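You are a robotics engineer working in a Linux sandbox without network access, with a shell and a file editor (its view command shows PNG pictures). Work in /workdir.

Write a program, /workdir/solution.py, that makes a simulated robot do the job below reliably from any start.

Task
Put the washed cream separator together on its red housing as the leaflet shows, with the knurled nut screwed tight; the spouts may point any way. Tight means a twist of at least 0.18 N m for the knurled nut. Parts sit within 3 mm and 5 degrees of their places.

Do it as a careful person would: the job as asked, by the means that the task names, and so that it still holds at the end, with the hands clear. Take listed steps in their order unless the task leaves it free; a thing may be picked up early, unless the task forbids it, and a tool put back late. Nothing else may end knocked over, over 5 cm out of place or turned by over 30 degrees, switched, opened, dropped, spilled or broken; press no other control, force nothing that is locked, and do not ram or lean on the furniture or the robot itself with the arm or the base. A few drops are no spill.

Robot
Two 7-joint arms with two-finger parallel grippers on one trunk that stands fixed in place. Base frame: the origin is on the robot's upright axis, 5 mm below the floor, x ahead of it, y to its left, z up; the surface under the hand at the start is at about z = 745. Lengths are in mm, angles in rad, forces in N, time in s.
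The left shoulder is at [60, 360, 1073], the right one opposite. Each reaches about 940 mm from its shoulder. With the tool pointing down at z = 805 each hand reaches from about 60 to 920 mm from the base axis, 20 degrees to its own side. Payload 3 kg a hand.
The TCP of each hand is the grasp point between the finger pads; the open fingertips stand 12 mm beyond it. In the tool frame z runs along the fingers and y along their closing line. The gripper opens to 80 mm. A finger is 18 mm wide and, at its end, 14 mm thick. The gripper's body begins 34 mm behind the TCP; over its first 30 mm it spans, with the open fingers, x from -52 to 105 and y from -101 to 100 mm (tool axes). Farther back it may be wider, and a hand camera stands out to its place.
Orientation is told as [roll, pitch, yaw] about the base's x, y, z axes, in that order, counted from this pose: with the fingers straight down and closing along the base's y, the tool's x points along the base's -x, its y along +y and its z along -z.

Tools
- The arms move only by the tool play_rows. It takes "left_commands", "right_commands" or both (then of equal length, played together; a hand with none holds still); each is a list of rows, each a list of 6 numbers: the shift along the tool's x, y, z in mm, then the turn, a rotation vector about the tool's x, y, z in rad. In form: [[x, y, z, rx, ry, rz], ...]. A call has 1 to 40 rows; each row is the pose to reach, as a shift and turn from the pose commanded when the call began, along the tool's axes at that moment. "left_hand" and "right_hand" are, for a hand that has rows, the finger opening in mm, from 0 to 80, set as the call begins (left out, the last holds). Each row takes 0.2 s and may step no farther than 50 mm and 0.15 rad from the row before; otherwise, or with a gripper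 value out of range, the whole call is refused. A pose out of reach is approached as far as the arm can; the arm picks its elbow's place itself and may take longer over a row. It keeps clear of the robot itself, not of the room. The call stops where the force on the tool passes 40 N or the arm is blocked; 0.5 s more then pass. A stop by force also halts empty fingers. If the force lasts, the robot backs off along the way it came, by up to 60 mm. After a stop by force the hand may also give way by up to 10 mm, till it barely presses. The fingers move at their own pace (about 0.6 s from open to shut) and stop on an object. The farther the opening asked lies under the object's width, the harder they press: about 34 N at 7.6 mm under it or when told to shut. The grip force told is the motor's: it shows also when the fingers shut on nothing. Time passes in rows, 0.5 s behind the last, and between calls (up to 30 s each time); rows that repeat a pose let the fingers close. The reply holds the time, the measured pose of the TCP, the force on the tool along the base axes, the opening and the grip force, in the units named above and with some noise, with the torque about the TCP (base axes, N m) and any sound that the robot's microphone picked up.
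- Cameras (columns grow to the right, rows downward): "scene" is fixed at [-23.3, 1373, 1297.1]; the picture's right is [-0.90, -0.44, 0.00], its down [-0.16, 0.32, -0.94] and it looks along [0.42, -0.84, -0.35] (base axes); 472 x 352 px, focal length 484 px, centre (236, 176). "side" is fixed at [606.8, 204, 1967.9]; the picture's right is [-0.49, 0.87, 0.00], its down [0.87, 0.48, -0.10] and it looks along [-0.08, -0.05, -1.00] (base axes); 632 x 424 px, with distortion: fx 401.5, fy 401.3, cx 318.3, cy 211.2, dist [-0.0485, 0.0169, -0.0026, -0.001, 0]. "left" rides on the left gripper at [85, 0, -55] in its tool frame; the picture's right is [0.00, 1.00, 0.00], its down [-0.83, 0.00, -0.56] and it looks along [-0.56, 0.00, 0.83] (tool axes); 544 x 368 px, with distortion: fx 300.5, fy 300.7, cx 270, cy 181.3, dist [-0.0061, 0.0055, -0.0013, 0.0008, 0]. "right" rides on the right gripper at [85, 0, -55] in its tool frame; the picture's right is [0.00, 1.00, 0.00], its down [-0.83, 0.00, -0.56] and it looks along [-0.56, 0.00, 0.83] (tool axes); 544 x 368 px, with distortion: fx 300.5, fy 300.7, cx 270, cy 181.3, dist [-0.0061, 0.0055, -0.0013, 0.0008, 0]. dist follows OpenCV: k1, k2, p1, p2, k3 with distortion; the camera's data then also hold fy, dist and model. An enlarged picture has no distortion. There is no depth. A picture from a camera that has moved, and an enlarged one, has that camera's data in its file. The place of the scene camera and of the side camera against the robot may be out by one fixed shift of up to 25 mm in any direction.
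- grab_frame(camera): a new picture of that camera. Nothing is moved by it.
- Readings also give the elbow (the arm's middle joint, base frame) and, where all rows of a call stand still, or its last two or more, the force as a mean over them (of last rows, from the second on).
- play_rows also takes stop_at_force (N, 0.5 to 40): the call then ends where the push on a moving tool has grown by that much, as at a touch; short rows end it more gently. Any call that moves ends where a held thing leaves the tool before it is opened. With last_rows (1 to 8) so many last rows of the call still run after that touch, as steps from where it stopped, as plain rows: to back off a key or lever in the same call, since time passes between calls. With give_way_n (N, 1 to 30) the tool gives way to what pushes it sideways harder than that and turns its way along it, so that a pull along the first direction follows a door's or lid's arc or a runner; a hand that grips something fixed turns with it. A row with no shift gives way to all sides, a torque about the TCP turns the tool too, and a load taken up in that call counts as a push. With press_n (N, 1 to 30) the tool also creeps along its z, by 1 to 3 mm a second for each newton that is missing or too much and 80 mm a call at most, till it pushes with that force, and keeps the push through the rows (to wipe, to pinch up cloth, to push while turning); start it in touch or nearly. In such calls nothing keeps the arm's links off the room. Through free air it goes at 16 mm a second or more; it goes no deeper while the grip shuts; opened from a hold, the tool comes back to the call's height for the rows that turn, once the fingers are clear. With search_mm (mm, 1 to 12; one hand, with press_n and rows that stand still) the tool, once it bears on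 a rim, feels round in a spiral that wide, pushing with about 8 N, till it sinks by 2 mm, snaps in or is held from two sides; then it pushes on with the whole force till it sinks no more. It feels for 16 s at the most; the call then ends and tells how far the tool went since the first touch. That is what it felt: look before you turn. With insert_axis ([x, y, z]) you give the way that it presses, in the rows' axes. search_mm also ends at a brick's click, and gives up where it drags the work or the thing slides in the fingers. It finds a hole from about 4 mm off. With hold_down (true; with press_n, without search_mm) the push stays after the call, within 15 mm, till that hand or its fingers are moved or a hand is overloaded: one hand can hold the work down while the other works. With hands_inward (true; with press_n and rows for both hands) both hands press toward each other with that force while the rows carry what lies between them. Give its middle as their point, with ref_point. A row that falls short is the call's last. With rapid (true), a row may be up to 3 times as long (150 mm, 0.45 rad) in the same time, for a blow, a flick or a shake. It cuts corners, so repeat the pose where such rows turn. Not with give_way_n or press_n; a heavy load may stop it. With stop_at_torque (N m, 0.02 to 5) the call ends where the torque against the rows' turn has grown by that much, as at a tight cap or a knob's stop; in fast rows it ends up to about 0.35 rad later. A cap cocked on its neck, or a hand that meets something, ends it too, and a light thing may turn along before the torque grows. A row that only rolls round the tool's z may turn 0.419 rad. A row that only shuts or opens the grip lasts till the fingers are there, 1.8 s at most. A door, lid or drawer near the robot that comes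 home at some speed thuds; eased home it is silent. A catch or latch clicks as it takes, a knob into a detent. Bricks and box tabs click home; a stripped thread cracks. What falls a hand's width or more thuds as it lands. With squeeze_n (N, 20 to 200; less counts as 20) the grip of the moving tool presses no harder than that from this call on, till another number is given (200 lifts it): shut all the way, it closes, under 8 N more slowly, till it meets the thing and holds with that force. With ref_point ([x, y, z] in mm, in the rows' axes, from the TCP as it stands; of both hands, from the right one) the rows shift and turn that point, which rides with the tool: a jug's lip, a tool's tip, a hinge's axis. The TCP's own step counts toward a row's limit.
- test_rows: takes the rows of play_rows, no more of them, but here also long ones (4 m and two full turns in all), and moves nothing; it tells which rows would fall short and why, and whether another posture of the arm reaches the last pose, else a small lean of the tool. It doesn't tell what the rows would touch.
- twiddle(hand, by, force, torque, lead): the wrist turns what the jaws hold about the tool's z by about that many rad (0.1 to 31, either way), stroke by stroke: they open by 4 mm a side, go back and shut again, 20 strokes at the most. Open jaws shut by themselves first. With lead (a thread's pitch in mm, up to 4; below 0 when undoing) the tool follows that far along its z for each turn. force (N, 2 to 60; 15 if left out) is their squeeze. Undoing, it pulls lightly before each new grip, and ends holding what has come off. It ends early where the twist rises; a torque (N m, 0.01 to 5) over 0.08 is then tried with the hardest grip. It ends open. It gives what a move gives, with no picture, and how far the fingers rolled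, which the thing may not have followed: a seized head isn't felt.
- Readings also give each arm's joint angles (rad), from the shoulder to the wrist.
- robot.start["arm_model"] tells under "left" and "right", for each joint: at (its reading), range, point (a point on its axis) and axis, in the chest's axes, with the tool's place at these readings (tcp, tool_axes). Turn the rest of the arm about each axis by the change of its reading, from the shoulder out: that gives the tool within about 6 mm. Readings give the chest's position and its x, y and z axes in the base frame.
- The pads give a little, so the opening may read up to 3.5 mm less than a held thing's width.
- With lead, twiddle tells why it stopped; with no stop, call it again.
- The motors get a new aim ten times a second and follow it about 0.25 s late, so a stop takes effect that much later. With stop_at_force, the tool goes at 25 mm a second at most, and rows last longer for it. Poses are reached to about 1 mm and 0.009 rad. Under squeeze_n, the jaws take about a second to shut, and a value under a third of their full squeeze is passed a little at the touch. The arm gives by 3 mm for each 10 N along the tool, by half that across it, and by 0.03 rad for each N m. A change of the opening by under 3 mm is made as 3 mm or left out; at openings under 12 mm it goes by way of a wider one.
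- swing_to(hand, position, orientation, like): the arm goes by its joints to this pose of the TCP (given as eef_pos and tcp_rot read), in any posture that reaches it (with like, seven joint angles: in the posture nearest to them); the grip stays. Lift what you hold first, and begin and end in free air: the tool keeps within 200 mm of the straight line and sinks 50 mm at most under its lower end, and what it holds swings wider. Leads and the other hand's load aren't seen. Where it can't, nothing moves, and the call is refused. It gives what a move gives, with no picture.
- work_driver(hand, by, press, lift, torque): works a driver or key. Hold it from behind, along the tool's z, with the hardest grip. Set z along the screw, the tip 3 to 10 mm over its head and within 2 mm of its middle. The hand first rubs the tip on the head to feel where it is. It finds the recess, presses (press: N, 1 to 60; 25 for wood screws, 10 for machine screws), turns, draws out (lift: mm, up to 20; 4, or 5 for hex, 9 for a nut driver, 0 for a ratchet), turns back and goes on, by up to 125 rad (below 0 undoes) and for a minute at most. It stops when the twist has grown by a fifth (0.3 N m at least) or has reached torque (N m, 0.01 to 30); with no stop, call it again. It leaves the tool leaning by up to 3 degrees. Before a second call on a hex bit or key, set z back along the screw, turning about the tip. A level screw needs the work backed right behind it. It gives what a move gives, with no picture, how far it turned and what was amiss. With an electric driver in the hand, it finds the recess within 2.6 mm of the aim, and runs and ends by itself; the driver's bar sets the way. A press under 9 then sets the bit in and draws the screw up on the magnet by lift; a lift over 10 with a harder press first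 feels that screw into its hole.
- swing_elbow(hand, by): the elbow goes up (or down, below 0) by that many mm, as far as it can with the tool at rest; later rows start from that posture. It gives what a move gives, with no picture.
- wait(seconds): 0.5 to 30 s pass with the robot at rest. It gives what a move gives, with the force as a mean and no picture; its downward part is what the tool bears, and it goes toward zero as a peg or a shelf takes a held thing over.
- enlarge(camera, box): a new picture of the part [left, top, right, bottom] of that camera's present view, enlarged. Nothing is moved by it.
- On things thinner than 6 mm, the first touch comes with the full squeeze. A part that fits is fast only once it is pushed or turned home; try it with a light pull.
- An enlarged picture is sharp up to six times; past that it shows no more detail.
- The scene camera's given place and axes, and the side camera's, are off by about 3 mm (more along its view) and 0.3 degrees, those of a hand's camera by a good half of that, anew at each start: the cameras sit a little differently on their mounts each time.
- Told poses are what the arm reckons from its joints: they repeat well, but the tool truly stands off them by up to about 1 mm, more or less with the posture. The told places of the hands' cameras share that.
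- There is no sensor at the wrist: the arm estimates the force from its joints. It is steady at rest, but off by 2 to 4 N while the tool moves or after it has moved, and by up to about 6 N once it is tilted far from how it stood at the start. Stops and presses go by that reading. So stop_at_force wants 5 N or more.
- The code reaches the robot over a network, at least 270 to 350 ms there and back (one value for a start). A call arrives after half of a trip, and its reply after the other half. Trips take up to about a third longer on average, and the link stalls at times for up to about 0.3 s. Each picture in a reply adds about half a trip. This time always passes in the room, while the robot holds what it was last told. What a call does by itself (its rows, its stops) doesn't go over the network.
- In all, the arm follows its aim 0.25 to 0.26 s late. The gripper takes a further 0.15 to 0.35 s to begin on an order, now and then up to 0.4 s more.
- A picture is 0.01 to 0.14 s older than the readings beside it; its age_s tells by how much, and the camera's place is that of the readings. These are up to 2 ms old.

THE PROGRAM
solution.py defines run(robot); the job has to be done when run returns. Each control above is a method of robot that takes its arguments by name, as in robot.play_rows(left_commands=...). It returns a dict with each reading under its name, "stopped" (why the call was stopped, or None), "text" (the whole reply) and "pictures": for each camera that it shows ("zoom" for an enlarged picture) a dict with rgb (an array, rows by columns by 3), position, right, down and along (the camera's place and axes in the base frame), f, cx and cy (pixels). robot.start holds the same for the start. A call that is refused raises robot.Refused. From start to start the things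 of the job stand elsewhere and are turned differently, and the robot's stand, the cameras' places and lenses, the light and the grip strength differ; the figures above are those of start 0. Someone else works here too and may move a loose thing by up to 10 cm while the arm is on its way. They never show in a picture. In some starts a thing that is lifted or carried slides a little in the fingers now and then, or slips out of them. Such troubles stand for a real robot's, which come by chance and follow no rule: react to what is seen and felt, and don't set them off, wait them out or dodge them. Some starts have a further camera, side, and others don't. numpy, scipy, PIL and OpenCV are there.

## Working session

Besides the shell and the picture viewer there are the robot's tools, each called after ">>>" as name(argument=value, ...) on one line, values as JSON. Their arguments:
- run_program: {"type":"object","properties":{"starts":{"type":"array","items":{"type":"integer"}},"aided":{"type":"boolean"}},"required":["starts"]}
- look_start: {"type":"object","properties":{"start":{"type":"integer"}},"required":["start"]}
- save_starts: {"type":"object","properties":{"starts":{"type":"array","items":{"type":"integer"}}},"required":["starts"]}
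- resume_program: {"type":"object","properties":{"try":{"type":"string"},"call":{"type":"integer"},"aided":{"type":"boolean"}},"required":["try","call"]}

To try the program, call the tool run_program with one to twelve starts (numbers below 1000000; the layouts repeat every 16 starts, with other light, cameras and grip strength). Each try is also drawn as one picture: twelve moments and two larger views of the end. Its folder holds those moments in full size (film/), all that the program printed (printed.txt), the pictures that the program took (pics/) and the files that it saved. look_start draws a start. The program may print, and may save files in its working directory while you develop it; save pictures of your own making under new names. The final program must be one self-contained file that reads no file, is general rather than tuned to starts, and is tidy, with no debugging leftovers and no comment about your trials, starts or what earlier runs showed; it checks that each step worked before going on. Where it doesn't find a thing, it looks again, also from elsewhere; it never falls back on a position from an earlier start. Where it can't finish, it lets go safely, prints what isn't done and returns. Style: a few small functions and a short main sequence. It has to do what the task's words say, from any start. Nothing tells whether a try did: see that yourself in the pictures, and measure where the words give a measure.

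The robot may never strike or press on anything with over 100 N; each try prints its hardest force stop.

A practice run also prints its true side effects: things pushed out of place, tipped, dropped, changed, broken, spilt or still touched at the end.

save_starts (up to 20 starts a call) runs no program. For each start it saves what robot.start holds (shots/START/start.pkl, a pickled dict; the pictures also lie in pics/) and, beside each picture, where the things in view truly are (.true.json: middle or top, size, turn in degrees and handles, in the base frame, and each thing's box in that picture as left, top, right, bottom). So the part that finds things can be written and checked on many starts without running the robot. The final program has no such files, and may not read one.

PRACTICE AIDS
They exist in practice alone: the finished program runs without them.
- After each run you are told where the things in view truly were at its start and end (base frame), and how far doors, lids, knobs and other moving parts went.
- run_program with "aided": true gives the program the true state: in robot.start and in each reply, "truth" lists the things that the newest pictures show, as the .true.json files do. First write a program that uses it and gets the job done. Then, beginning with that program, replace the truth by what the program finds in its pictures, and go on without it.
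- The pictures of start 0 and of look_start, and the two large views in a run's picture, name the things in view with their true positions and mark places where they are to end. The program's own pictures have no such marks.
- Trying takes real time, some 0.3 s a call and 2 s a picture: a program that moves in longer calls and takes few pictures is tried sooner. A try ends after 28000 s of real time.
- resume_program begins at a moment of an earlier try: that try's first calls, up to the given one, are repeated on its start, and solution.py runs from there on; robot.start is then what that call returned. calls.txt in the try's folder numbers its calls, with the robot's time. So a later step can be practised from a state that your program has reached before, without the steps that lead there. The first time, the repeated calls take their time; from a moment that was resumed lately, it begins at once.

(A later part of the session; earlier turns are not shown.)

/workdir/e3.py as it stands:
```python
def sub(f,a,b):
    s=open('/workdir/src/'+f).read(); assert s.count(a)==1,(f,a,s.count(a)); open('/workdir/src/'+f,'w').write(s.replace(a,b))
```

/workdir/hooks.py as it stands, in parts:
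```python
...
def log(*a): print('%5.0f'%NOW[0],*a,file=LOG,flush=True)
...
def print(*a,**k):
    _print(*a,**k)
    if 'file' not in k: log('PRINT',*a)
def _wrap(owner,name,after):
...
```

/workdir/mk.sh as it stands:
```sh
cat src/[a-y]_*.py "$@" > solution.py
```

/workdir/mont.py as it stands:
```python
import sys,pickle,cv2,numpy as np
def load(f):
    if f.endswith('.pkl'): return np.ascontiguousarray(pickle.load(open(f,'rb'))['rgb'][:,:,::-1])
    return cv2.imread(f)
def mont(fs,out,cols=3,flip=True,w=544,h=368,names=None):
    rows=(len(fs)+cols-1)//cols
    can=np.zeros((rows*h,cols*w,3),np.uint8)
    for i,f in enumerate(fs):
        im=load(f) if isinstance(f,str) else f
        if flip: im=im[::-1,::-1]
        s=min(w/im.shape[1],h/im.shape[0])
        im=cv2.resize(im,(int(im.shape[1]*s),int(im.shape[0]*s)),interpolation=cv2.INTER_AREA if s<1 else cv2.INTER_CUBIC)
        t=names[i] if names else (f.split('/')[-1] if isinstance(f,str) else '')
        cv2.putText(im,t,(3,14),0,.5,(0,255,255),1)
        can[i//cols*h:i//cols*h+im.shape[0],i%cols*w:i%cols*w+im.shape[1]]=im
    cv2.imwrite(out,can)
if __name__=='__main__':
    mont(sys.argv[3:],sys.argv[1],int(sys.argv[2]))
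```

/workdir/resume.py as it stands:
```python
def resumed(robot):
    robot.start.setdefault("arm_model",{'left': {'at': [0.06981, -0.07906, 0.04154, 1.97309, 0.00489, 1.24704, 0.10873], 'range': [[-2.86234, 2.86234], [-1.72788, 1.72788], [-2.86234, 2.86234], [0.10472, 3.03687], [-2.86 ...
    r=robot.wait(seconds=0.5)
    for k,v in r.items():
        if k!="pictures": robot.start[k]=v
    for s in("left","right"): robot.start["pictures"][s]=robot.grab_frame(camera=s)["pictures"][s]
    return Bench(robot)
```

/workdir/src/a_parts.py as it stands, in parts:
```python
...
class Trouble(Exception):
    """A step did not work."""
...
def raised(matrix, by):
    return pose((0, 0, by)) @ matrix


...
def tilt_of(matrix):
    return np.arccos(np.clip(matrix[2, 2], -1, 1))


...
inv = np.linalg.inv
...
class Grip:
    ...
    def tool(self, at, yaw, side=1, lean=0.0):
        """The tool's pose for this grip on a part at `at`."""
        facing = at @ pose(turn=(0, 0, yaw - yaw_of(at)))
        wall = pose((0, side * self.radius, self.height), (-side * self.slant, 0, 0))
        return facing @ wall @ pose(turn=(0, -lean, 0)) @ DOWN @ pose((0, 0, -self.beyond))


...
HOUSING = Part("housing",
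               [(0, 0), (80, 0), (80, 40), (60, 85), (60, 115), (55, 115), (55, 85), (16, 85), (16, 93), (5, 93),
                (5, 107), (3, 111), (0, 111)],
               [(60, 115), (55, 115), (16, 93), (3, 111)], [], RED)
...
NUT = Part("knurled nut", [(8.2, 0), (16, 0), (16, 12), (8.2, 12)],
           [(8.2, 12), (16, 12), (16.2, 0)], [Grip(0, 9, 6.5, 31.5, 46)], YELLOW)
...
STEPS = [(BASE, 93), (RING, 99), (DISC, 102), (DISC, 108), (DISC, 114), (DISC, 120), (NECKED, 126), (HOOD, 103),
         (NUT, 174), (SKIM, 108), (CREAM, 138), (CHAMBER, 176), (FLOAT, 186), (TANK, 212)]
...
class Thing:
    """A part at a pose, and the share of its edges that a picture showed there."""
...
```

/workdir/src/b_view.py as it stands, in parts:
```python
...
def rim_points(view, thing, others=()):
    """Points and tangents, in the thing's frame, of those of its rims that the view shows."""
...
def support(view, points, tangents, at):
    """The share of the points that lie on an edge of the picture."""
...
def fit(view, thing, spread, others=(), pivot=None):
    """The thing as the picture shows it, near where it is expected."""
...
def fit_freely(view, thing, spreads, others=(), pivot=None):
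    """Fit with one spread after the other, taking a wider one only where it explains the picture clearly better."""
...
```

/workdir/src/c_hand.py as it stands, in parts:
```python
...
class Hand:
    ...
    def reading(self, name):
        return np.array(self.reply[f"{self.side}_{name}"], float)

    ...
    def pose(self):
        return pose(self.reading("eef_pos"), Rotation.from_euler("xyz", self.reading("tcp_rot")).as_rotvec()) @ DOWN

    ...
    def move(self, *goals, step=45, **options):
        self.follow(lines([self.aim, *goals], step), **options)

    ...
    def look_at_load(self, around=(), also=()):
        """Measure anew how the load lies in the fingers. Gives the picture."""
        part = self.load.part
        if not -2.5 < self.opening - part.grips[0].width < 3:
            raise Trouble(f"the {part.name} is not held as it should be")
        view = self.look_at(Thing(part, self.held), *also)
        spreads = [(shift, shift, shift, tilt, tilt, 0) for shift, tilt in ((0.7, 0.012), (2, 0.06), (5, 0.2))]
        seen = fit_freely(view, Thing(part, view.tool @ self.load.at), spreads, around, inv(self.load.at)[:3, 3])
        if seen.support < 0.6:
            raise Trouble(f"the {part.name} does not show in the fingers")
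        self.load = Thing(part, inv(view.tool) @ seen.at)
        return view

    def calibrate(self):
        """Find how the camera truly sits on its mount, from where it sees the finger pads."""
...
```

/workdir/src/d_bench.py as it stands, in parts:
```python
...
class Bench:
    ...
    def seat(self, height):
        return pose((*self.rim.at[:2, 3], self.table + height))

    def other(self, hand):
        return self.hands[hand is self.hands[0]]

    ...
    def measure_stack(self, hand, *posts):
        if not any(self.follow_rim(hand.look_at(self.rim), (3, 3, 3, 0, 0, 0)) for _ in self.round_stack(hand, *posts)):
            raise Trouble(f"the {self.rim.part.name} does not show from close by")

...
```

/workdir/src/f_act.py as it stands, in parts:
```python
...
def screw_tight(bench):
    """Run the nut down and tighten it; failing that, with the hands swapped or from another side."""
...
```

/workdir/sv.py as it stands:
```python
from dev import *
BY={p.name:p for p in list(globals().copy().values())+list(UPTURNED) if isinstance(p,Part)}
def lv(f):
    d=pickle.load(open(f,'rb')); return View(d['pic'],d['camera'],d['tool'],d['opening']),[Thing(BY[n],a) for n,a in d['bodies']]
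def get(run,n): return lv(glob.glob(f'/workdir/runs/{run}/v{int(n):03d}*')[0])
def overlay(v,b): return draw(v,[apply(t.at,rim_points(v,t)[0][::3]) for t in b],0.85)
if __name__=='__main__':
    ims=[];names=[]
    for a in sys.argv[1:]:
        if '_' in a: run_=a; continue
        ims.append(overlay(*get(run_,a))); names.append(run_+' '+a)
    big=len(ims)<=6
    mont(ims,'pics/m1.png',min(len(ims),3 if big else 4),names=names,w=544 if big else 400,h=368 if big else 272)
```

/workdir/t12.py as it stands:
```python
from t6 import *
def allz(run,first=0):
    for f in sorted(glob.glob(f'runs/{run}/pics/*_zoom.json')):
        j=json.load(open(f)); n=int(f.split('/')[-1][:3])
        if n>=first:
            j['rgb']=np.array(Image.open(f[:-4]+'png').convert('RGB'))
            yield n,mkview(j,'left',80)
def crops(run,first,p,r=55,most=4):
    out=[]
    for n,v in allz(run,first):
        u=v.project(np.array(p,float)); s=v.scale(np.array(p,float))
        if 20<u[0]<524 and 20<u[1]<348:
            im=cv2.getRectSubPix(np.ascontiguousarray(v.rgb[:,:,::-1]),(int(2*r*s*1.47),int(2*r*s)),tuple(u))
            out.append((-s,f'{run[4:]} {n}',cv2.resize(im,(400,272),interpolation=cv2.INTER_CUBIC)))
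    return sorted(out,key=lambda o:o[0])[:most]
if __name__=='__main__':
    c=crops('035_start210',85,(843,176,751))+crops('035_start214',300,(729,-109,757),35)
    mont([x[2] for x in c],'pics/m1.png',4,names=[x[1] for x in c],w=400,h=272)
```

View /workdir/pics/m1.png

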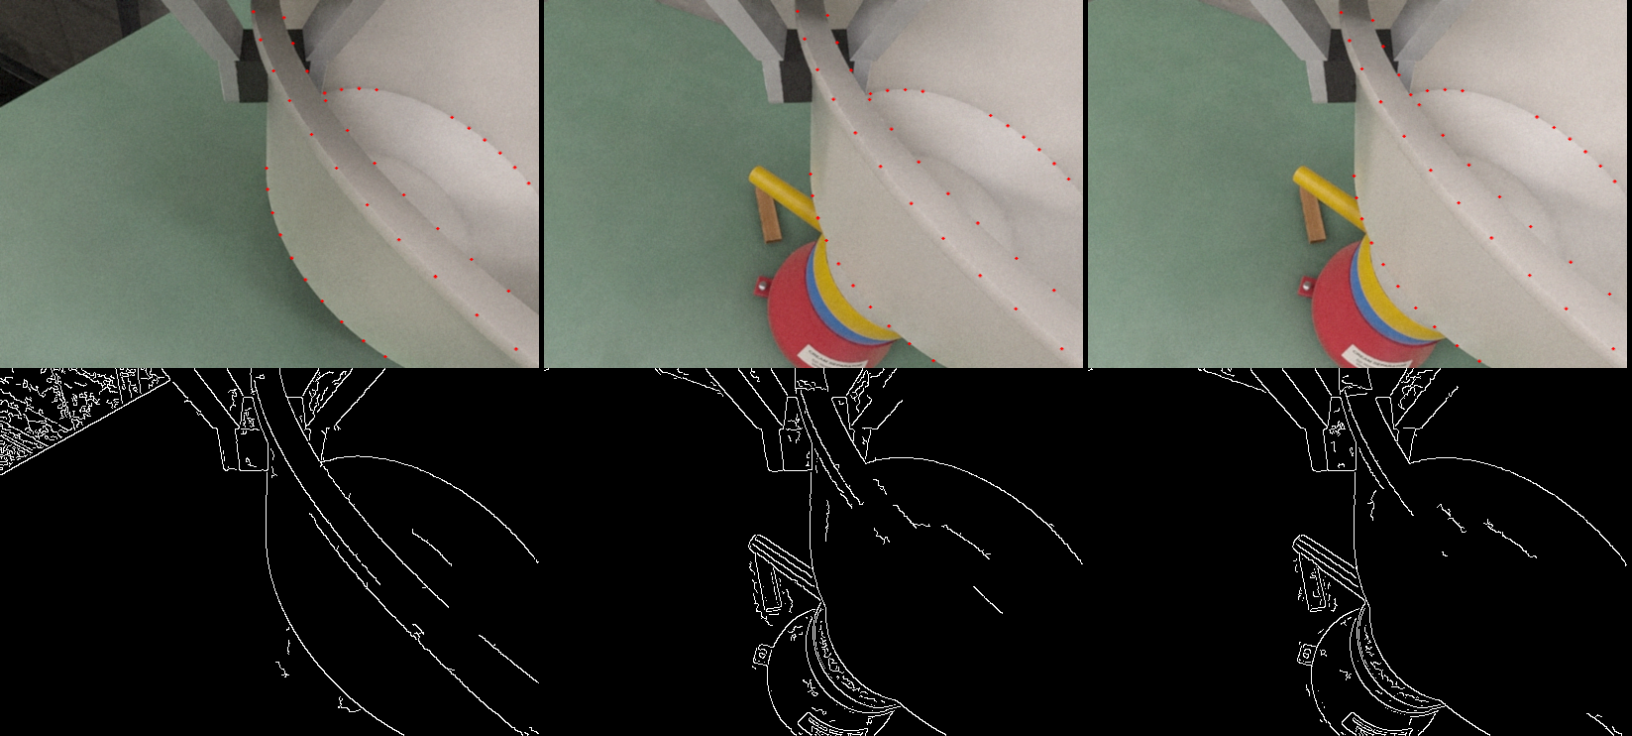

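```bash
cd /workdir && python3 - <<'E'
from e3 import sub
sub('c_hand.py','''        seen = fit_freely(view, Thing(part, view.tool @ self.load.at), spreads, around, inv(self.load.at)[:3, 3])
        if seen.support < 0.6:
            raise Trouble(f"the {part.name} does not show in the fingers")
        self.load = Thing(part, inv(view.tool) @ seen.at)
        return view
''','''        before = Thing(part, view.tool @ self.load.at)
        seen = fit_freely(view, before, spreads, around, inv(self.load.at)[:3, 3])
        if seen.support > 0.68:
            self.load = Thing(part, inv(view.tool) @ seen.at)
        elif support(view, *rim_points(view, before, around), before.at) < 0.3:     # flat light hides some edges only
            raise Trouble(f"the {part.name} does not show in the fingers")
        return view
''')
E
cat > t20.py <<'E'
from t12 import *
for run,p in (('045_start300',(747,-13,912)),('045_start309',(571,-19,911))):
    out=[];ims=[];names=[]
    for n,v in allz(run,250):
        if np.hypot(*(v.tool[:2,3]-p[:2]))<8 and abs(v.tool[2,3]-p[2]-15)<15:
            s=fit(v,Thing(NUT,pose((*v.tool[:2,3],v.tool[2,3]-16))),(4,4,4,.03,.03,0)); out.append(f'{n}:{s.at[2,3]:.1f}/{np.degrees(tilt_of(s.at)):.1f}')
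    print(run,' '.join(out))
E
python3 t20.py
```

```text
045_start300 294:916.8/1.2 313:913.9/0.3 321:912.1/0.3 327:910.7/0.3 333:909.3/0.4 343:908.4/0.5 353:908.5/0.3 360:908.3/0.3 363:908.4/0.6 389:908.3/0.4 408:907.9/0.6 430:907.7/0.3 451:907.6/0.6 473:907.5/0.6 495:907.3/0.6 516:907.3/0.6 538:907.4/0.3 560:906.9/0.6 581:906.8/0.7 603:906.9/0.4 624:906.7/0.5 646:906.7/0.7 668:906.4/0.7 689:906.3/0.9 711:906.1/0.8 732:906.1/0.7 753:906.0/0.6 775:905.5/0.5 796:905.1/0.9 818:905.4/0.6 839:905.2/0.4 861:905.0/0.6
045_start309 291:918.1/0.6 312:915.1/0.3 318:913.5/0.1 328:911.9/0.3 335:910.9/0.4 345:909.7/0.1 354:909.9/0.4 362:909.5/0.2 368:909.8/0.5 388:909.9/0.2 408:909.4/0.4 416:909.6/0.3 438:909.6/0.3 459:909.4/0.3 481:908.9/0.2 502:908.5/0.4 523:908.6/0.3 545:908.2/0.5 567:907.7/0.4 588:907.5/0.3 610:907.2/0.4 631:906.9/0.4 653:906.9/0.5 674:906.7/0.6 696:906.9/0.2
```

```bash
cd /workdir && python3 mont.py pics/m1.png 3 runs/045_start300/pics/{353,451,861}_zoom.png runs/045_start309/pics/{354,416,696}_zoom.png
```

```text
(no output)
```

View /workdir/pics/m1.png

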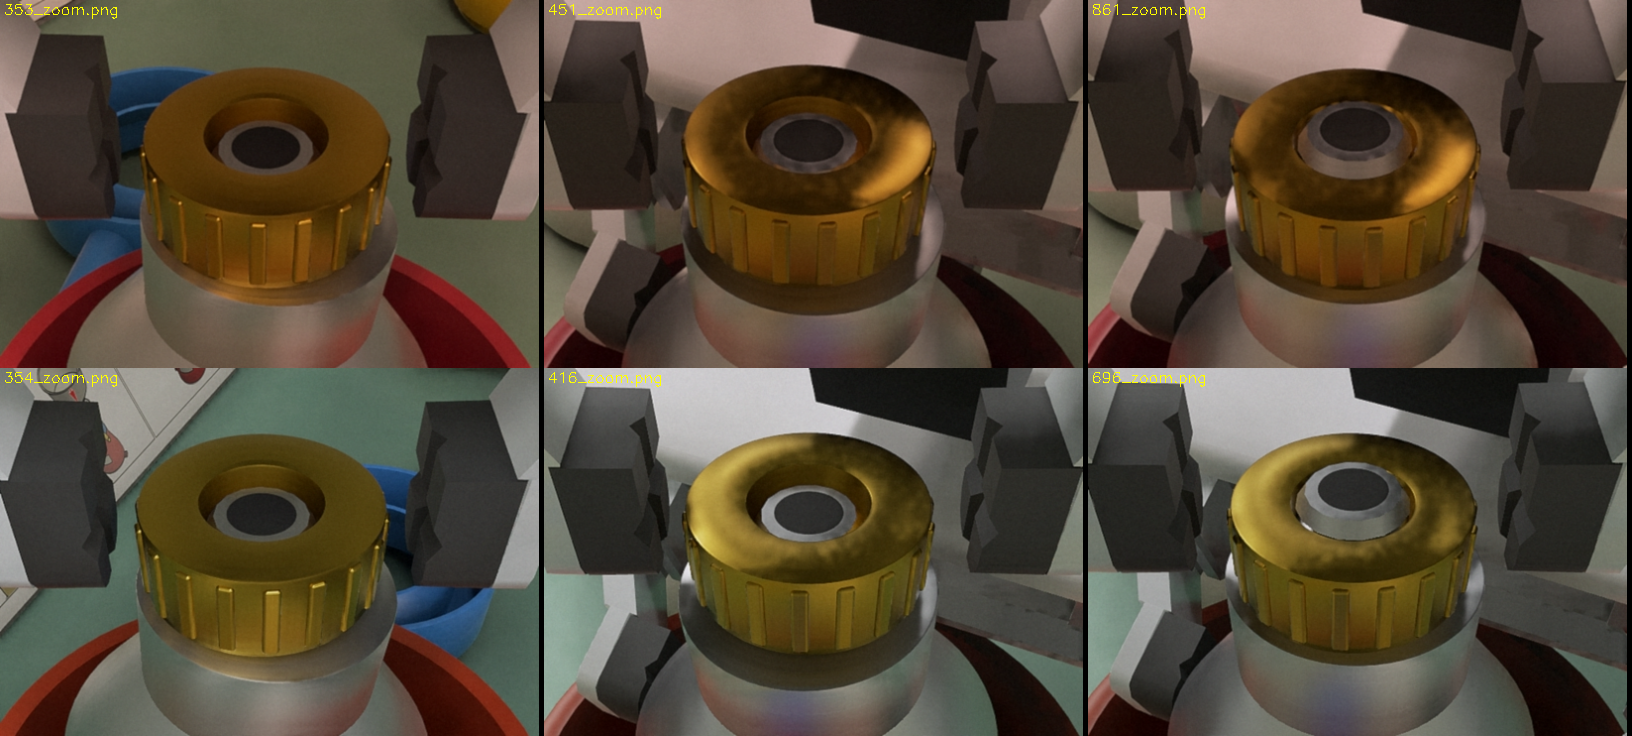

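```bash
cd /workdir && cat resume.py r1.py; awk '$1>=275 && $1<=400{printf "%s:%s:%s ",$1,$2,substr($4,1,2)}' runs/045_start309/calls.txt; echo; ls runs/045_start309/pics/*_zoom.png | xargs -n1 basename | awk -F_ '{print $1}' > /tmp/a; grep enlarge runs/045_start309/calls.txt | awk '{print $1}' > /tmp/b; paste -d: /tmp/a /tmp/b | tr '\n' ' ' | cut -c500-900; echo; for f in runs/02[5-8]*/log.txt runs/03[0-3]*/log.txt; do h=$(grep centre_on $f | sed 's/.*nut \[//; s/\].*//' | awk '{a[NR]=$3} END{for(i=1;i<=NR;i++) printf "%.1f ",a[i]-a[NR]}'); [ -n "$h" ] && echo "$(echo $f | cut -c6-17) $h | $(grep TWIST $f | awk '{printf "%.2f ",$3}')"; done
```

```text
def resumed(robot):
    robot.start.setdefault("arm_model",{'left': {'at': [0.06981, -0.07906, 0.04154, 1.97309, 0.00489, 1.24704, 0.10873], 'range': [[-2.86234, 2.86234], [-1.72788, 1.72788], [-2.86234, 2.86234], [0.10472, 3.03687], [-2.86234, 2.86234], [-0.57596, 3.12414], [-3.64774, 2.07694]], 'point': [[60.0, 360.0, 0.0], [60.0, 360.0, 0.0], [35.1, 361.7, 315.0], [116.9, 352.6, 321.5], [504.8, 309.4, 277.7], [504.8, 309.4, 277.7], [592.3, 299.6, 170.8]], 'axis': [[0.0, 0.0, -1.0], [0.0697, 0.9976, 0.0], [0.0787, -0.0055, -0.9969], [0.111, 0.9938, 0.0033], [-0.9424, 0.1042, 0.3178], [0.1094, 0.994, -0.0014], [-0.0003, 0.0014, 1.0]], 'slides': [False, False, False, False, False, False, False], 'tcp': [592.3, 299.5, 70.8], 'tool_axes': [[-1.0, 0.001, -0.0003], [0.001, 1.0, -0.0014], [0.0003, -0.0014, -1.0]]}, 'right': {'at': [0.09128, -0.01937, 0.0672, 2.15618, 0.0014, 1.00461, 0.15865], 'range': [[-2.86234, 2.86234], [-1.72788, 1.72788], [-2.86234, 2.86234], [0.10472, 3.03687], [-2.86234, 2.86234], [-0.57596, 3.12414], [-3.64774, 2.07694]], 'point': [[60.0, -360.0, 0.0], [60.0, -360.0, 0.0], [53.9, -360.6, 315.9], [135.4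, -347.5, 317.5], [499.1, -289.6, 181.2], [499.1, -289.6, 181.2], [586.1, -275.8, 74.2]], 'axis': [[0.0, 0.0, 1.0], [-0.0911, 0.9958, 0.0], [-0.0192, -0.0018, 0.9998], [-0.1577, 0.9875, -0.0013], [0.8335, 0.1324, -0.5364], [-0.157, 0.9876, -0.0001], [0.0001, -0.0001, -1.0]], 'slides': [False, False, False, False, False, False, False], 'tcp': [586.1, -275.8, -25.8], 'tool_axes': [[-1.0, 0.001, -0.0001], [0.001, 1.0, -0.0001], [0.0001, -0.0001, -1.0]]}}); robot.start.setdefault("chest position",[0,0,1073.]); robot.start.setdefault("pictures",{})
    r=robot.wait(seconds=0.5)
    for k,v in r.items():
        if k!="pictures": robot.start[k]=v
    for s in("left","right"): robot.start["pictures"][s]=robot.grab_frame(camera=s)["pictures"][s]
    return Bench(robot)


def run(robot):
    bench=resumed(robot)
    for h in bench.hands: h.move(raised(h.aim,max(0,1000-h.aim[2,3])))
    ring=bench.hands[0].opening<2
    n,at=(1,(676,96,742)) if ring else (8,(751,-13,747))
    bench.stack=[Thing(HOUSING,pose(at))]; bench.on_table.append(pose(at))
    if ring: bench.bars[RING]=pose((869,189,754),(0,0,np.radians(19)))
    else: bench.on_table+=[pose((x,y,747)) for x,y in((575,12),(617,-95),(552,-232),(596,-350),(639,-210),(746,-206))]
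    for p,h in STEPS[:n]: bench.stack.append(Thing(p,bench.seat(h)))
    for hand in bench.hands:
        hand.travel(hand.rest, bench.table + 330); hand.calibrate()
    bench.measure_stack(bench.nearer(bench.rim.at))
    bench.search([p for p,_ in STEPS[n+1:]])
    try:
        install(bench)
        if not ring: screw_tight(bench)
        print('done')
    except Trouble as e: print('FAILED',e)
275:497.6:en 276:499.1:pl 277:500.3:pl 278:501.6:pl 279:502.8:pl 280:503.9:pl 281:507.1:pl 282:511.6:pl 283:513.0:pl 284:513.4:en 285:514.8:pl 286:516.0:pl 287:517.1:pl 288:520.5:pl 289:524.9:pl 290:526.3:pl 291:526.7:en 292:528.2:pl 293:529.5:pl 294:530.8:pl 295:532.0:pl 296:533.1:pl 297:536.4:pl 298:540.8:pl 299:542.8:pl 300:543.1:en 301:544.5:pl 302:545.7:pl 303:547.0:pl 304:548.3:pl 305:549.3:pl 306:552.6:pl 307:556.9:pl 308:558.4:pl 309:558.7:en 310:560.2:pl 311:561.4:pl 312:562.5:pl 313:565.8:pl 314:570.0:pl 315:571.5:pl 316:571.8:en 317:573.2:pl 318:574.5:pl 319:575.7:pl 320:577.0:pl 321:579.5:pl 322:579.8:en 323:581.2:pl 324:582.5:pl 325:583.7:pl 326:585.0:pl 327:587.6:pl 328:591.5:pl 329:593.5:pl 330:597.6:pl 331:599.4:pl 332:601.3:pl 333:602.4:pl 334:603.4:pl 335:604.5:pl 336:605.5:pl 337:606.6:pl 338:607.6:pl 339:609.5:pl 340:611.3:pl 341:611.7:en 342:613.1:pl 343:614.4:pl 344:616.3:pl 345:617.3:pl 346:618.4:pl 347:619.4:pl 348:620.5:pl 349:621.5:pl 350:622.6:pl 351:623.6:pl 352:624.7:pl 353:625.8:pl 354:626.8:pl 355:627.8:pl 356:628.9:pl 357:629.9:pl 358:631.8:pl 359:634.2:pl 360:634.6:en 361:636.1:pl 362:637.4:pl 363:638.7:pl 364:640.5:pl 365:641.6:pl 366:643.3:pl 367:644.3:pl 368:644.7:en 369:646.1:pl 370:647.4:pl 371:648.6:pl 372:649.9:pl 373:651.7:pl 374:652.8:pl 375:653.9:pl 376:654.9:pl 377:656.0:pl 378:657.1:pl 379:658.1:pl 380:659.2:pl 381:660.3:pl 382:661.3:pl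 383:662.5:pl 384:663.5:pl 385:664.6:pl 386:665.6:pl 387:667.3:pl 388:669.7:pl 389:670.1:en 390:671.5:pl 391:672.8:pl 392:674.0:pl 393:675.3:pl 394:677.3:pl 395:678.4:pl 396:680.2:pl 397:681.2:pl 398:682.3:pl 399:683.3:pl 400:684.4:pl 
16 262:223 266:226 270:230 272:232 284:243 287:246 291:250 299:257 301:259 304:262 312:269 318:275 328:284 335:291 345:300 354:309 362:316 368:322 388:341 408:360 416:368 438:389 459:410 481:431 502:451 523:472 545:493 567:514 588:535 610:556 631:577 653:598 674:619 696:640 709:653 716:659 718:661 725:668 731:674 733:676 736:679 739:682 751:693 754:696 757:699 763:705 765:707 768:710 772:714 782:72

028_start23/ 9.7 10.1 8.8 7.3 5.7 4.3 3.0 1.5 0.0 -0.3 0.1 0.0  | 0.32 
028_start34/ 10.0 10.5 8.9 7.3 6.0 4.5 2.9 1.7 0.1 0.2 0.3 0.0  | 0.33 
028_start38/ 9.7 10.3 8.8 7.5 6.2 4.7 3.3 1.6 0.3 0.3 0.3 -0.5 0.0  | 0.32 
028_start43/ 9.6 10.4 8.7 7.2 6.0 4.5 2.9 1.5 -0.1 0.0 0.1 0.0  | 0.33 
032_start40/ 9.9 10.5 8.6 7.3 5.8 4.2 3.0 1.6 0.2 0.0 0.1 0.0  | 0.40 
032_start41/ 10.0 10.3 9.1 7.7 6.2 4.5 3.4 1.5 0.1 0.5 0.4 0.1 0.0  | 0.36 
032_start45/ 9.9 10.3 8.9 7.7 5.8 4.2 2.7 1.2 0.1 0.3 -0.1 0.0  | 0.36 
032_start46/ 10.1 10.2 8.8 7.3 5.5 4.3 2.7 1.4 0.3 0.0 0.2 0.0  | 0.35 
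032_start47/ 9.8 10.2 9.0 7.8 6.1 4.6 3.2 1.7 0.2 0.4 0.0 0.0  | 0.33 
032_start48/ 9.9 10.4 8.5 6.6 5.3 3.8 2.1 0.7 -0.4 -0.2 -0.2 0.0  | 0.39 
032_start49/ 9.6 10.3 8.8 7.1 5.8 4.2 3.1 1.2 0.2 0.0 0.1 0.0  | 0.34 
032_start50/ 10.2 10.6 9.0 7.6 6.0 4.6 3.2 1.9 0.2 0.2 0.5 0.0  | 0.39 
032_start51/ 10.3 10.8 9.6 8.2 6.4 5.2 3.7 2.1 0.6 0.7 0.0 0.0  | 0.41 
032_start53/ 9.9 10.5 8.7 7.5 5.6 4.4 2.7 1.3 0.0 -0.1 -0.4 0.0  | 0.37 
032_start54/ 9.9 10.4 9.2 7.7 6.2 4.8 3.0 1.7 0.1 0.1 0.3 0.0  | 0.33 
033_start51/ 10.1 10.6 9.1 7.7 6.5 4.8 3.5 1.8 0.4 0.4 -0.2 0.0  | 0.34 
033_start55/ 10.0 10.2 9.2 7.7 6.3 4.9 3.4 1.9 0.4 0.4 -0.2 0.0  | 0.35 
033_start56/ 9.9 10.1 8.1 6.9 5.2 4.1 2.6 1.3 0.2 -0.4 -0.2 0.0  | 0.32 
033_start57/ 9.5 10.0 8.7 7.4 5.9 4.5 2.6 1.3 0.0 -0.1 0.1 0.0  | 0.49 
033_start58/ 10.0 10.2 8.7 7.2 5.6 4.5 3.2 1.4 -0.2 -0.2 0.2 0.0  | 0.32 
033_start60/ 9.7 10.2 8.8 7.4 5.8 4.8 3.0 1.4 0.0 -0.2 0.1 0.0  | 0.36 
033_start61/ 10.2 10.1 8.7 7.3 5.9 4.2 2.6 1.1 -0.1 0.1 -0.1 0.0  | 0.37 
033_start62/ 10.0 10.4 8.9 7.2 5.7 4.1 2.5 0.9 0.0 0.3 -0.1 0.0  | 0.33 
033_start63/ 10.2 10.3 8.5 7.0 5.5 4.3 3.0 1.5 0.4 -0.1 0.0 0.0  | 0.32 
033_start65/ 10.0 10.9 8.8 7.4 5.8 4.6 3.0 1.3 0.4 0.3 0.1 0.0  | 0.34 
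033_start66/ 9.7 10.0 8.8 7.2 5.8 4.7 3.3 1.8 0.3 0.0 -0.4 0.0  | 0.34 
```

```bash
cd /workdir && cat > r3.py <<'E'


def run(robot):
    bench=resumed(robot)
    hand=min(bench.hands,key=lambda h:h.pose[2,3]); print(hand.side,hand.pose[:3,3],hand.opening)
    at=(571,-19,740)
    def tr():
        r=robot.grab_frame(camera=hand.side); o=''
        for t in r.get('truth',[]):
            if t['name'] in('bowl base','bowl hood','knurled nut'): o+=f" {t['name'][-4:]} {t['centre']} y{t['yaw']} t{t.get('tilt')}"
        return o
    bench.stack=[Thing(HOUSING,pose(at))]; bench.on_table.append(pose(at))
    for p,h in STEPS[:9]: bench.stack.append(Thing(p,bench.seat(h if p is not NUT else 168)))
    hand.move(raised(hand.aim,100)); hand.calibrate()
    bench.measure_stack(hand)
    _wrap(G,'centre_on_nut',lambda r,*a:print('stands %.1f'%r,tr()))
    _wrap(G,'twist',lambda r,*a:print('felt %.2f'%r))
    def pl(r,h,poses,*a,**k):
        o=bench.other(h).side
        if h.opening<33: log('    ',len(poses),h.pose[:3,3],h.reading('contact_force'),h.reading('ft_torque')*100,'| other',np.array(h.reply[o+'_contact_force']),np.array(h.reply[o+'_ft_torque'])*100,h.reply.get('sound'))
    _wrap(Hand,'play',pl)
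    screw_tight(bench)
E
sh mk.sh hooks.py resume.py r3.py
```

```text
(no output)
```

>>> resume_program(try="045_start309", call=309, aided=true)

```text
start 309: the program ran to its end; ended at 1289 s after 559 calls; force stops 0; side effects: none; picture: runs/047_start309/film.png
truly, at the start (base frame, mm): bowl base middle [400.0, -1.0, 783.0], turned 157.0 degrees; rubber ring middle [691.0, 128.0, 754.0], turned -52.0 degrees; cone disc middle [532.0, 152.0, 749.0], turned -26.0 degrees; cone disc middle [365.0, -203.0, 749.0], turned 107.0 degrees; cone disc middle [492.0, -322.0, 749.0], turned -138.0 degrees; cone disc middle [386.0, -341.0, 749.0], turned -132.0 degrees; necked disc middle [518.0, -210.0, 756.0], turned -57.0 degrees; bowl hood middle [371.0, 475.0, 771.0], turned 180.0 degrees; skim milk spout middle [641.0, -246.0, 758.0], turned -91.0 degrees; cream spout middle [643.0, -461.0, 762.0], turned 19.0 degrees; float chamber middle [417.0, 129.0, 761.0], turned -83.0 degrees; float middle [360.0, 267.0, 754.0], turned 13.0 degrees; milk tank middle [551.0, 398.0, 799.0], turned -173.0 degrees; knurled nut middle [447.0, -555.0, 746.0], turned -109.0 degrees; ring rest middle [691.0, 128.0, 746.0], turned 38.0 degrees
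truly, at the end (base frame, mm): bowl base middle [571.0, -19.0, 876.0], turned 122.0 degrees; rubber ring middle [570.0, -19.0, 841.0], turned -128.0 degrees; cone disc middle [571.0, -19.0, 851.0], turned -57.0 degrees; cone disc middle [571.0, -19.0, 857.0], turned 94.0 degrees; cone disc middle [571.0, -19.0, 863.0], turned -124.0 degrees; necked disc middle [572.0, -19.0, 882.0], turned -85.0 degrees; bowl hood middle [571.0, -19.0, 874.0], turned 110.0 degrees; skim milk spout middle [641.0, -246.0, 758.0], turned -91.0 degrees; cream spout middle [643.0, -461.0, 762.0], turned 19.0 degrees; float chamber middle [417.0, 129.0, 761.0], turned -83.0 degrees; float middle [360.0, 267.0, 754.0], turned 13.0 degrees; milk tank middle [551.0, 398.0, 799.0], turned -173.0 degrees; knurled nut middle [571.0, -19.0, 912.0], turned 66.0 degrees; ring rest middle [692.0, 130.0, 746.0], turned 39.0 degrees; leaflet middle [901.0, -261.0, 872.0], turned -77.0 degrees
hood [572.0, -19.0, 875.0] y109.0 t2  nut [571.0, -20.0, 913.0] y-107.0 t1
felt 0.01
stands 166.8  base [571.0, -20.0, 876.0] y162.0 t1 hood [572.0, -19.0, 875.0] y109.0 t1  nut [571.0, -20.0, 913.0] y-158.0 t1
felt 0.00
stands 166.9  base [571.0, -20.0, 876.0] y119.0 t1 hood [571.0, -19.0, 875.0] y109.0 t1  nut [571.0, -20.0, 913.0] y150.0 t1
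felt 0.05
stands 166.9  base [571.0, -20.0, 876.0] y69.0 t1 hood [571.0, -19.0, 875.0] y109.0 t1  nut [571.0, -20.0, 913.0] y99.0 t1
felt 0.07
stands 166.7  base [571.0, -20.0, 876.0] y21.0 t1 hood [572.0, -19.0, 875.0] y109.0 t1  nut [571.0, -20.0, 913.0] y48.0 t1
felt 0.09
stands 166.8  base [571.0, -20.0, 876.0] y-1.0 t1 hood [572.0, -19.0, 875.0] y109.0 t1  nut [572.0, -20.0, 913.0] y-2.0 t1
felt 0.08
stands 166.6  base [571.0, -20.0, 876.0] y-32.0 t1 hood [572.0, -19.0, 875.0] y109.0 t1  nut [572.0, -20.0, 913.0] y-52.0 t1
felt 0.03
stands 166.4  base [571.0, -20.0, 876.0] y-71.0 t1 hood [571.0, -19.0, 875.0] y109.0 t1  nut [572.0, -20.0, 913.0] y-103.0 t1
felt 0.01
stands 166.5  base [571.0, -20.0, 876.0] y-120.0 t1 hood [571.0, -19.0, 875.0] y109.0 t1  nut [572.0, -20.0, 913.0] y-153.0 t1
felt 0.00
stands 166.6  base [571.0, -20.0, 876.0] y-168.0 t1 hood [571.0, -19.0, 875.0] y109.0 t1  nut [572.0, -20.0, 913.0] y156.0 t1
felt 0.03
stands 166.4  base [571.0, -20.0, 876.0] y142.0 t1 hood [571.0, -19.0, 875.0] y109.0 t1  nut [572.0, -20.0, 913.0] y105.0 t1
felt 0.03
stands 166.5  base [571.0, -20.0, 876.0] y93.0 t1 hood [571.0, -19.0, 875.0] y109.0 t1  nut [572.0, -20.0, 913.0] y55.0 t1
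felt 0.05
stands 166.7  base [571.0, -20.0, 876.0] y41.0 t1 hood [571.0, -19.0, 875.0] y109.0 t1  nut [572.0, -20.0, 913.0] y3.0 t1
felt 0.15
stands 166.3  base [571.0, -20.0, 876.0] y-6.0 t1 hood [571.0, -19.0, 875.0] y109.0 t1  nut [572.0, -20.0, 913.0] y-48.0 t1
felt 0.12
stands 166.5  base [571.0, -20.0, 876.0] y-53.0 t1 hood [571.0, -19.0, 875.0] y109.0 t1  nut [572.0, -20.0, 913.0] y-98.0 t1
felt 0.01
stands 166.5  base [571.0, -19.0, 876.0] y-105.0 t1 hood [571.0, -19.0, 875.0] y110.0 t1  nut [572.0, -20.0, 912.0] y-158.0 t1
felt 0.04
stands 166.2  base [572.0, -20.0, 876.0] y-149.0 t0 hood [571.0, -19.0, 875.0] y110.0 t0  nut [572.0, -19.0, 912.0] y161.0 t0
felt 0.14
stands 166.3  base [571.0, -19.0, 876.0] y162.0 t0 hood [571.0, -19.0, 875.0] y110.0 t0  nut [571.0, -19.0, 912.0] y117.0 t0
felt 0.32
stands 165.8  base [571.0, -19.0, 876.0] y122.0 t0 hood [571.0, -19.0, 875.0] y110.0 t0  nut [571.0, -19.0, 912.0] y66.0 t0
```

```bash
cd /workdir && head -42 runs/047_start309/printed.txt | cut -c1-150; grep -v "PRINT\| v[0-9]" runs/047_start309/log.txt | head -14 | cut -c1-170; echo ...; grep -v "PRINT\| v[0-9]" runs/047_start309/log.txt | tail -34 | cut -c1-170
```

```text
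right [572.2 -20.7 923. ] 41.8
stands 168.2  base [571.0, -20.0, 876.0] y-52.0 t0 hood [573.0, -19.0, 876.0] y-60.0 t4  nut [571.0, -20.0, 915.0] y30.0 t0
stands 168.7  base [571.0, -20.0, 876.0] y-52.0 t0 hood [573.0, -19.0, 876.0] y-60.0 t4  nut [571.0, -20.0, 915.0] y30.0 t0
stands 168.8  base [571.0, -19.0, 876.0] y29.0 t0 hood [571.0, -18.0, 876.0] y21.0 t4  nut [571.0, -19.0, 915.0] y110.0 t0
stands 169.0  base [572.0, -19.0, 876.0] y115.0 t0 hood [570.0, -19.0, 876.0] y107.0 t4  nut [572.0, -19.0, 915.0] y-163.0 t0
stands 169.1  base [572.0, -19.0, 876.0] y115.0 t0 hood [570.0, -19.0, 876.0] y107.0 t4  nut [572.0, -19.0, 915.0] y-163.0 t0
felt 0.41
stands 169.0  base [572.0, -19.0, 876.0] y115.0 t0 hood [571.0, -19.0, 877.0] y108.0 t4  nut [572.0, -19.0, 915.0] y-163.0 t0
felt 0.08
stands 169.0  base [572.0, -20.0, 876.0] y93.0 t0 hood [572.0, -19.0, 876.0] y109.0 t3  nut [572.0, -20.0, 915.0] y148.0 t0
felt 0.06
stands 168.8  base [571.0, -20.0, 876.0] y75.0 t0 hood [572.0, -19.0, 876.0] y109.0 t3  nut [572.0, -20.0, 915.0] y97.0 t0
felt 0.00
stands 168.8  base [571.0, -20.0, 876.0] y59.0 t0 hood [571.0, -19.0, 876.0] y109.0 t3  nut [572.0, -20.0, 914.0] y45.0 t0
felt 0.05
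stands 168.6  base [572.0, -20.0, 876.0] y34.0 t0 hood [571.0, -19.0, 876.0] y109.0 t2  nut [572.0, -20.0, 914.0] y-5.0 t0
felt 0.02
stands 168.6  base [571.0, -20.0, 876.0] y26.0 t0 hood [571.0, -19.0, 876.0] y109.0 t2  nut [572.0, -20.0, 914.0] y-57.0 t0
felt 0.00
stands 167.9  base [571.0, -20.0, 876.0] y16.0 t0 hood [571.0, -19.0, 876.0] y109.0 t2  nut [571.0, -20.0, 914.0] y-108.0 t0
felt 0.00
stands 167.9  base [571.0, -19.0, 876.0] y-26.0 t0 hood [571.0, -19.0, 876.0] y109.0 t2  nut [571.0, -19.0, 914.0] y-160.0 t0
felt 0.04
stands 167.8  base [571.0, -20.0, 876.0] y-65.0 t0 hood [571.0, -19.0, 876.0] y109.0 t2  nut [571.0, -20.0, 914.0] y149.0 t0
felt 0.10
stands 167.5  base [571.0, -20.0, 876.0] y-94.0 t0 hood [571.0, -19.0, 876.0] y109.0 t2  nut [571.0, -20.0, 914.0] y98.0 t0
felt 0.06
stands 167.4  base [571.0, -20.0, 876.0] y-124.0 t0 hood [571.0, -19.0, 876.0] y109.0 t2  nut [571.0, -20.0, 913.0] y46.0 t0
felt 0.06
stands 167.3  base [571.0, -20.0, 876.0] y-166.0 t0 hood [571.0, -19.0, 876.0] y109.0 t2  nut [571.0, -20.0, 913.0] y-3.0 t0
felt 0.12
stands 167.1  base [571.0, -20.0, 876.0] y160.0 t0 hood [571.0, -19.0, 876.0] y109.0 t2  nut [571.0, -20.0, 913.0] y-56.0 t0
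felt 0.07
stands 167.2  base [571.0, -20.0, 876.0] y120.0 t0 hood [571.0, -19.0, 876.0] y109.0 t2  nut [571.0, -20.0, 913.0] y-108.0 t0
felt 0.08
stands 167.1  base [571.0, -20.0, 876.0] y84.0 t0 hood [571.0, -19.0, 876.0] y109.0 t2  nut [571.0, -20.0, 913.0] y-160.0 t0
felt 0.06
stands 166.9  base [571.0, -20.0, 876.0] y79.0 t1 hood [572.0, -19.0, 875.0] y109.0 t2  nut [571.0, -20.0, 913.0] y149.0 t1
felt 0.05
stands 167.0  base [571.0, -19.0, 876.0] y32.0 t1 hood [572.0, -19.0, 875.0] y109.0 t2  nut [571.0, -20.0, 913.0] y98.0 t1
felt 0.10
stands 166.9  base [571.0, -20.0, 876.0] y-16.0 t1 hood [571.0, -19.0, 875.0] y109.0 t2  nut [571.0, -20.0, 913.0] y46.0 t1
  564 calib [-0.1  1.3  1.6]
  588      16 [571.9 -18.3 924.4] [-2.5 -0.9  6.2] [-13.   7.   4.] | other [ 1.1 -0.1 -0.5] [10. 10. 16.] None
  600      15 [571.4 -19.2 924.3] [-2.9 -0.2  4.4] [-22. -20.  -1.] | other [ 0.2 -0.7 -0.6] [13. -1. 10.] None
  622   feel left 0.7 [0.1 0.7 0.2]  [ 0.6  0.  -3.5]
  626      3 [570.7 -18.5 924.7] [-0.1  0.  -1.5] [-11. -10.   4.] | other [-2.7  0.3 -2.8] [-23.  20. -20.] None
  627      1 [570.6 -17.9 925.3] [-0.9  0.9 -2.6] [  0. -31.  35.] | other [-2.6  0.6 -3.7] [-34.  23. -48.] None
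  628      1 [571.3 -18.8 925.1] [ 0.7  1.8 -0.8] [ -8. -44.  26.] | other [-2.6  0.  -4.4] [-30.   6. -33.] None
  629      1 [571.5 -18.5 925.2] [ 2.  -0.2 -0.8] [-25. -26.  14.] | other [-2.6  1.3 -4.2] [-36.   9. -61.] None
  633 TWIST 0.41 0.3
  639      3 [570.6 -18.6 924.4] [-1.7  0.3 -1.3] [-12. -26.  -6.] | other [ 1.5  0.6 -5.4] [-44.   2. -18.] None
  640      1 [570.7 -18.9 924.1] [-0.4  1.2 -2.8] [-22. -11.   7.] | other [ 1.2  0.2 -5.4] [-42.   0. -19.] None
  641      1 [571.  -18.9 924. ] [ 0.9  0.9 -3. ] [-13. -10.   3.] | other [-0.2 -0.3 -5.8] [-51.  -3. -24.] None
  642      1 [571.2 -19.2 924. ] [ 3.1  2.2 -2.5] [-12. -26. -15.] | other [-1.8 -0.1 -5.8] [-50.  -6. -26.] None
  647 TWIST 0.08000000000000002 0.3
...
 1212      1 [571.  -19.4 922.5] [ 0.3  2.1 -0.5] [-15. -22.  -9.] | other [-1.6 -1.4 -3.4] [-13. -11.   1.] None
 1213      1 [570.7 -18.9 922.5] [ 2.1 -0.4 -0.1] [-12. -24.   0.] | other [-2.8 -0.5 -3.3] [-13. -20.   8.] None
 1214      1 [570.8 -19.1 922.5] [1.2 0.7 0.2] [-23. -13. -17.] | other [-2.7 -0.7 -3.4] [-15. -17.   1.] None
 1215      1 [571.2 -19.4 922.5] [ 1.   1.1 -1.7] [-17.  -9.   0.] | other [-2.3 -0.4 -3.8] [-19. -21.   0.] None
 1219 TWIST 0.039999999999999994 0.07
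 1228      3 [570.8 -18.3 921.4] [-2.   0.7 -0.1] [-27. -29.  -6.] | other [-0.4 -0.5 -3.8] [-26.  -9.   6.] None
 1228      1 [571.1 -18.5 921.4] [-1.5  1.1 -0.4] [ -2. -27.  -5.] | other [-0.8 -0.2 -3.7] [-29.  -5.   5.] None
 1230      1 [571.2 -18.3 921.3] [ 1.3  1.  -0.9] [-12.   9.  11.] | other [-1.  -0.4 -3.8] [-27. -10.   6.] None
 1231      1 [570.7 -18.4 921.4] [-3.3  1.9  0.3] [-30. -48.  -5.] | other [-0.4 -0.4 -3.8] [-28.  -7.   8.] None
 1232      1 [571.1 -18.7 921.4] [-2.3  0.6 -0.1] [-26. -34.  -1.] | other [-1.  -0.5 -3.8] [-25.  -7.   5.] None
 1233      1 [571.2 -18.6 921.3] [-0.9  2.8 -2.2] [-24. -28.  -1.] | other [-0.9 -0.6 -3.8] [-26.  -9.   6.] None
 1234      1 [571.2 -18.3 921.3] [-1.9  2.2  2.3] [-16. -36.   1.] | other [-0.9 -0.5 -3.9] [-26.  -8.   6.] None
 1235      1 [571.  -18.6 921.4] [-0.5  1.8 -0.9] [-28.  -8. -16.] | other [-0.6 -0.8 -3.6] [-24.  -9.  -1.] None
 1236      1 [571.6 -18.8 921.5] [-1.7  1.3 -1. ] [-22. -30.  -8.] | other [-0.9 -0.4 -3.6] [-21. -12.   0.] None
 1237      1 [570.8 -18.6 921.4] [-0.7  1.3 -0.6] [-13.  -9.  -7.] | other [-0.8 -0.5 -3.2] [-16. -14.  -6.] None
 1238      1 [571.  -18.6 921.5] [ 0.2  0.5 -1.8] [-11.  -4.   4.] | other [-0.8 -0.6 -3.1] [-14. -15.  -8.] None
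 1239      1 [571.6 -18.9 921.3] [-1.1  1.9 -1.7] [-24. -22.  10.] | other [-1.1 -1.2 -3.2] [-17. -13.  -8.] None
 1240      1 [571.4 -18.7 921.4] [-0.7  2.  -1. ] [-28. -23.   6.] | other [-1.1 -0.7 -3.3] [-14. -11.  -7.] None
 1241      1 [570.9 -18.6 921.4] [-1.8  1.9 -0.7] [-24. -39.   8.] | other [-1.3 -0.3 -3.5] [-19. -10.   0.] None
 1246 TWIST 0.14 0.07
 1254      3 [569.9 -19.1 921.3] [-2.6  0.2  0. ] [ -8. -19.  -7.] | other [-1.1  0.  -3.6] [-18.  -9.  16.] None
 1255      1 [570.1 -19.1 921.3] [-1.4  0.5 -0.2] [-12. -17.   5.] | other [-0.7  0.5 -3.5] [-19. -11.  15.] None
 1256      1 [570.1 -18.9 921.3] [-2.3  2.2 -1.9] [-33. -30.  -5.] | other [-0.5  0.  -3.5] [-18.  -8.  16.] None
 1257      1 [570.  -19.4 921.3] [-0.4  2.7 -0.2] [ -9. -37.  -8.] | other [-1.7 -0.3 -3.6] [-21. -14.  15.] None
 1258      1 [570.  -19.5 921.3] [ 0.4  3.5 -0.7] [-32. -21.  -3.] | other [-1.7 -1.1 -3.6] [-23. -14.   9.] None
 1259      1 [570.3 -18.9 921.3] [-1.7  1.7  1.1] [-18. -34. -14.] | other [-1.4 -0.9 -3.6] [-23. -13.  10.] None
 1260      1 [570.2 -19.1 921.3] [ 0.4  2.8 -0.6] [-13. -33.   1.] | other [-2.  -0.9 -3.8] [-33. -10.   7.] None
 1261      1 [570.3 -19.2 921.3] [-2.2  2.5 -1.6] [-23. -42.  -5.] | other [-1.  -0.7 -3.7] [-32. -11.  11.] None
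 1262      1 [569.9 -19.1 921.3] [ 1.7  2.5 -1.9] [-19. -28.   4.] | other [-1.  -0.3 -3.4] [-27. -15.  -2.] None
 1264      1 [570.1 -19.1 921.3] [-1.4  1.3  0.4] [-27. -24.   1.] | other [-0.8 -0.1 -3.5] [-32. -12.  -4.] None
 1265      1 [570.5 -19.1 921.3] [-0.3  1.8 -1.2] [-16. -36.   1.] | other [-0.5 -0.2 -3.7] [-36.  -6. -11.] None
 1266      1 [570.  -19.3 921.3] [ 1.2  3.5 -2.4] [-44. -40.   2.] | other [-1.8 -0.6 -3.5] [-36. -11. -16.] None
 1270 TWIST 0.32 0.07
 1287   fold left took 1.8 None [-0.2 -0.3  0.5] [-0.  -0.8 -0.1  2.6 -0.   1.3 -0.1]
```

```bash
cd /workdir && diff <(sed -n '/def look_at_load/,/return view/p' old/src6/c_hand.py) <(sed -n '/def look_at_load/,/return view/p' old/src7/c_hand.py); cat > t21.py <<'E'
from t12 import *
from sv import overlay
ims=[];names=[]
for run,p,a,b in (('045_start300',(747,-13),235,275),('045_start309',(571,-19),235,272)):
    for n,v in allz(run,a):
        if n<b: print(run,n,v.tool[:3,3],'%.2f'%(np.pi-tilt_of(v.tool))); ims.append(np.ascontiguousarray(v.rgb[:,:,::-1])); names.append(run[-3:]+' %d'%n)
mont(ims,'pics/m1.png',5,names=names,w=326,h=221)
E
python3 t21.py
```

```text
7,13c7,9
<         expected = best = Thing(part, view.tool @ self.load.at)
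<         for shift, tilt in ((0.7, 0.012), (2, 0.06), (5, 0.2)):
<             seen = fit(view, expected, (shift, shift, shift, tilt, tilt, 0), around, pivot=inv(self.load.at)[:3, 3])
<             best = seen if seen.support > best.support + 0.08 else best
<             if best.support > 0.85:
<                 break
<         if best.support < 0.6:
---
>         spreads = [(shift, shift, shift, tilt, tilt, 0) for shift, tilt in ((0.7, 0.012), (2, 0.06), (5, 0.2))]
>         seen = fit_freely(view, Thing(part, view.tool @ self.load.at), spreads, around, inv(self.load.at)[:3, 3])
>         if seen.support < 0.6:
15c11
<         self.load = Thing(part, inv(view.tool) @ best.at)
---
>         self.load = Thing(part, inv(view.tool) @ seen.at)
045_start300 239 [518.63 403.97 821.85] 0.10
045_start300 242 [745.81 -13.95 997.5 ] 0.10
045_start300 250 [745.74 -13.03 903.74] 0.10
045_start300 253 [743.69 -12.32 962.63] 0.11
045_start300 258 [ 893.75 -326.1   793.11] 0.30
045_start300 260 [ 883.27 -324.69  799.47] 0.30
045_start300 271 [ 882.86 -325.21  778.52] 0.30
045_start300 274 [ 621.3  -127.12  778.34] 0.30
045_start309 235 [570.23 -20.31 956.74] 0.01
045_start309 240 [370.46 475.73 843.78] 0.00
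045_start309 251 [371.42 474.05 821.05] 0.00
045_start309 255 [570.61 -19.93 998.36] 0.01
045_start309 262 [571.39 -20.2  902.72] 0.01
045_start309 266 [570.71 -20.27 961.32] 0.01
045_start309 270 [ 449.29 -559.07  795.26] 0.00
```

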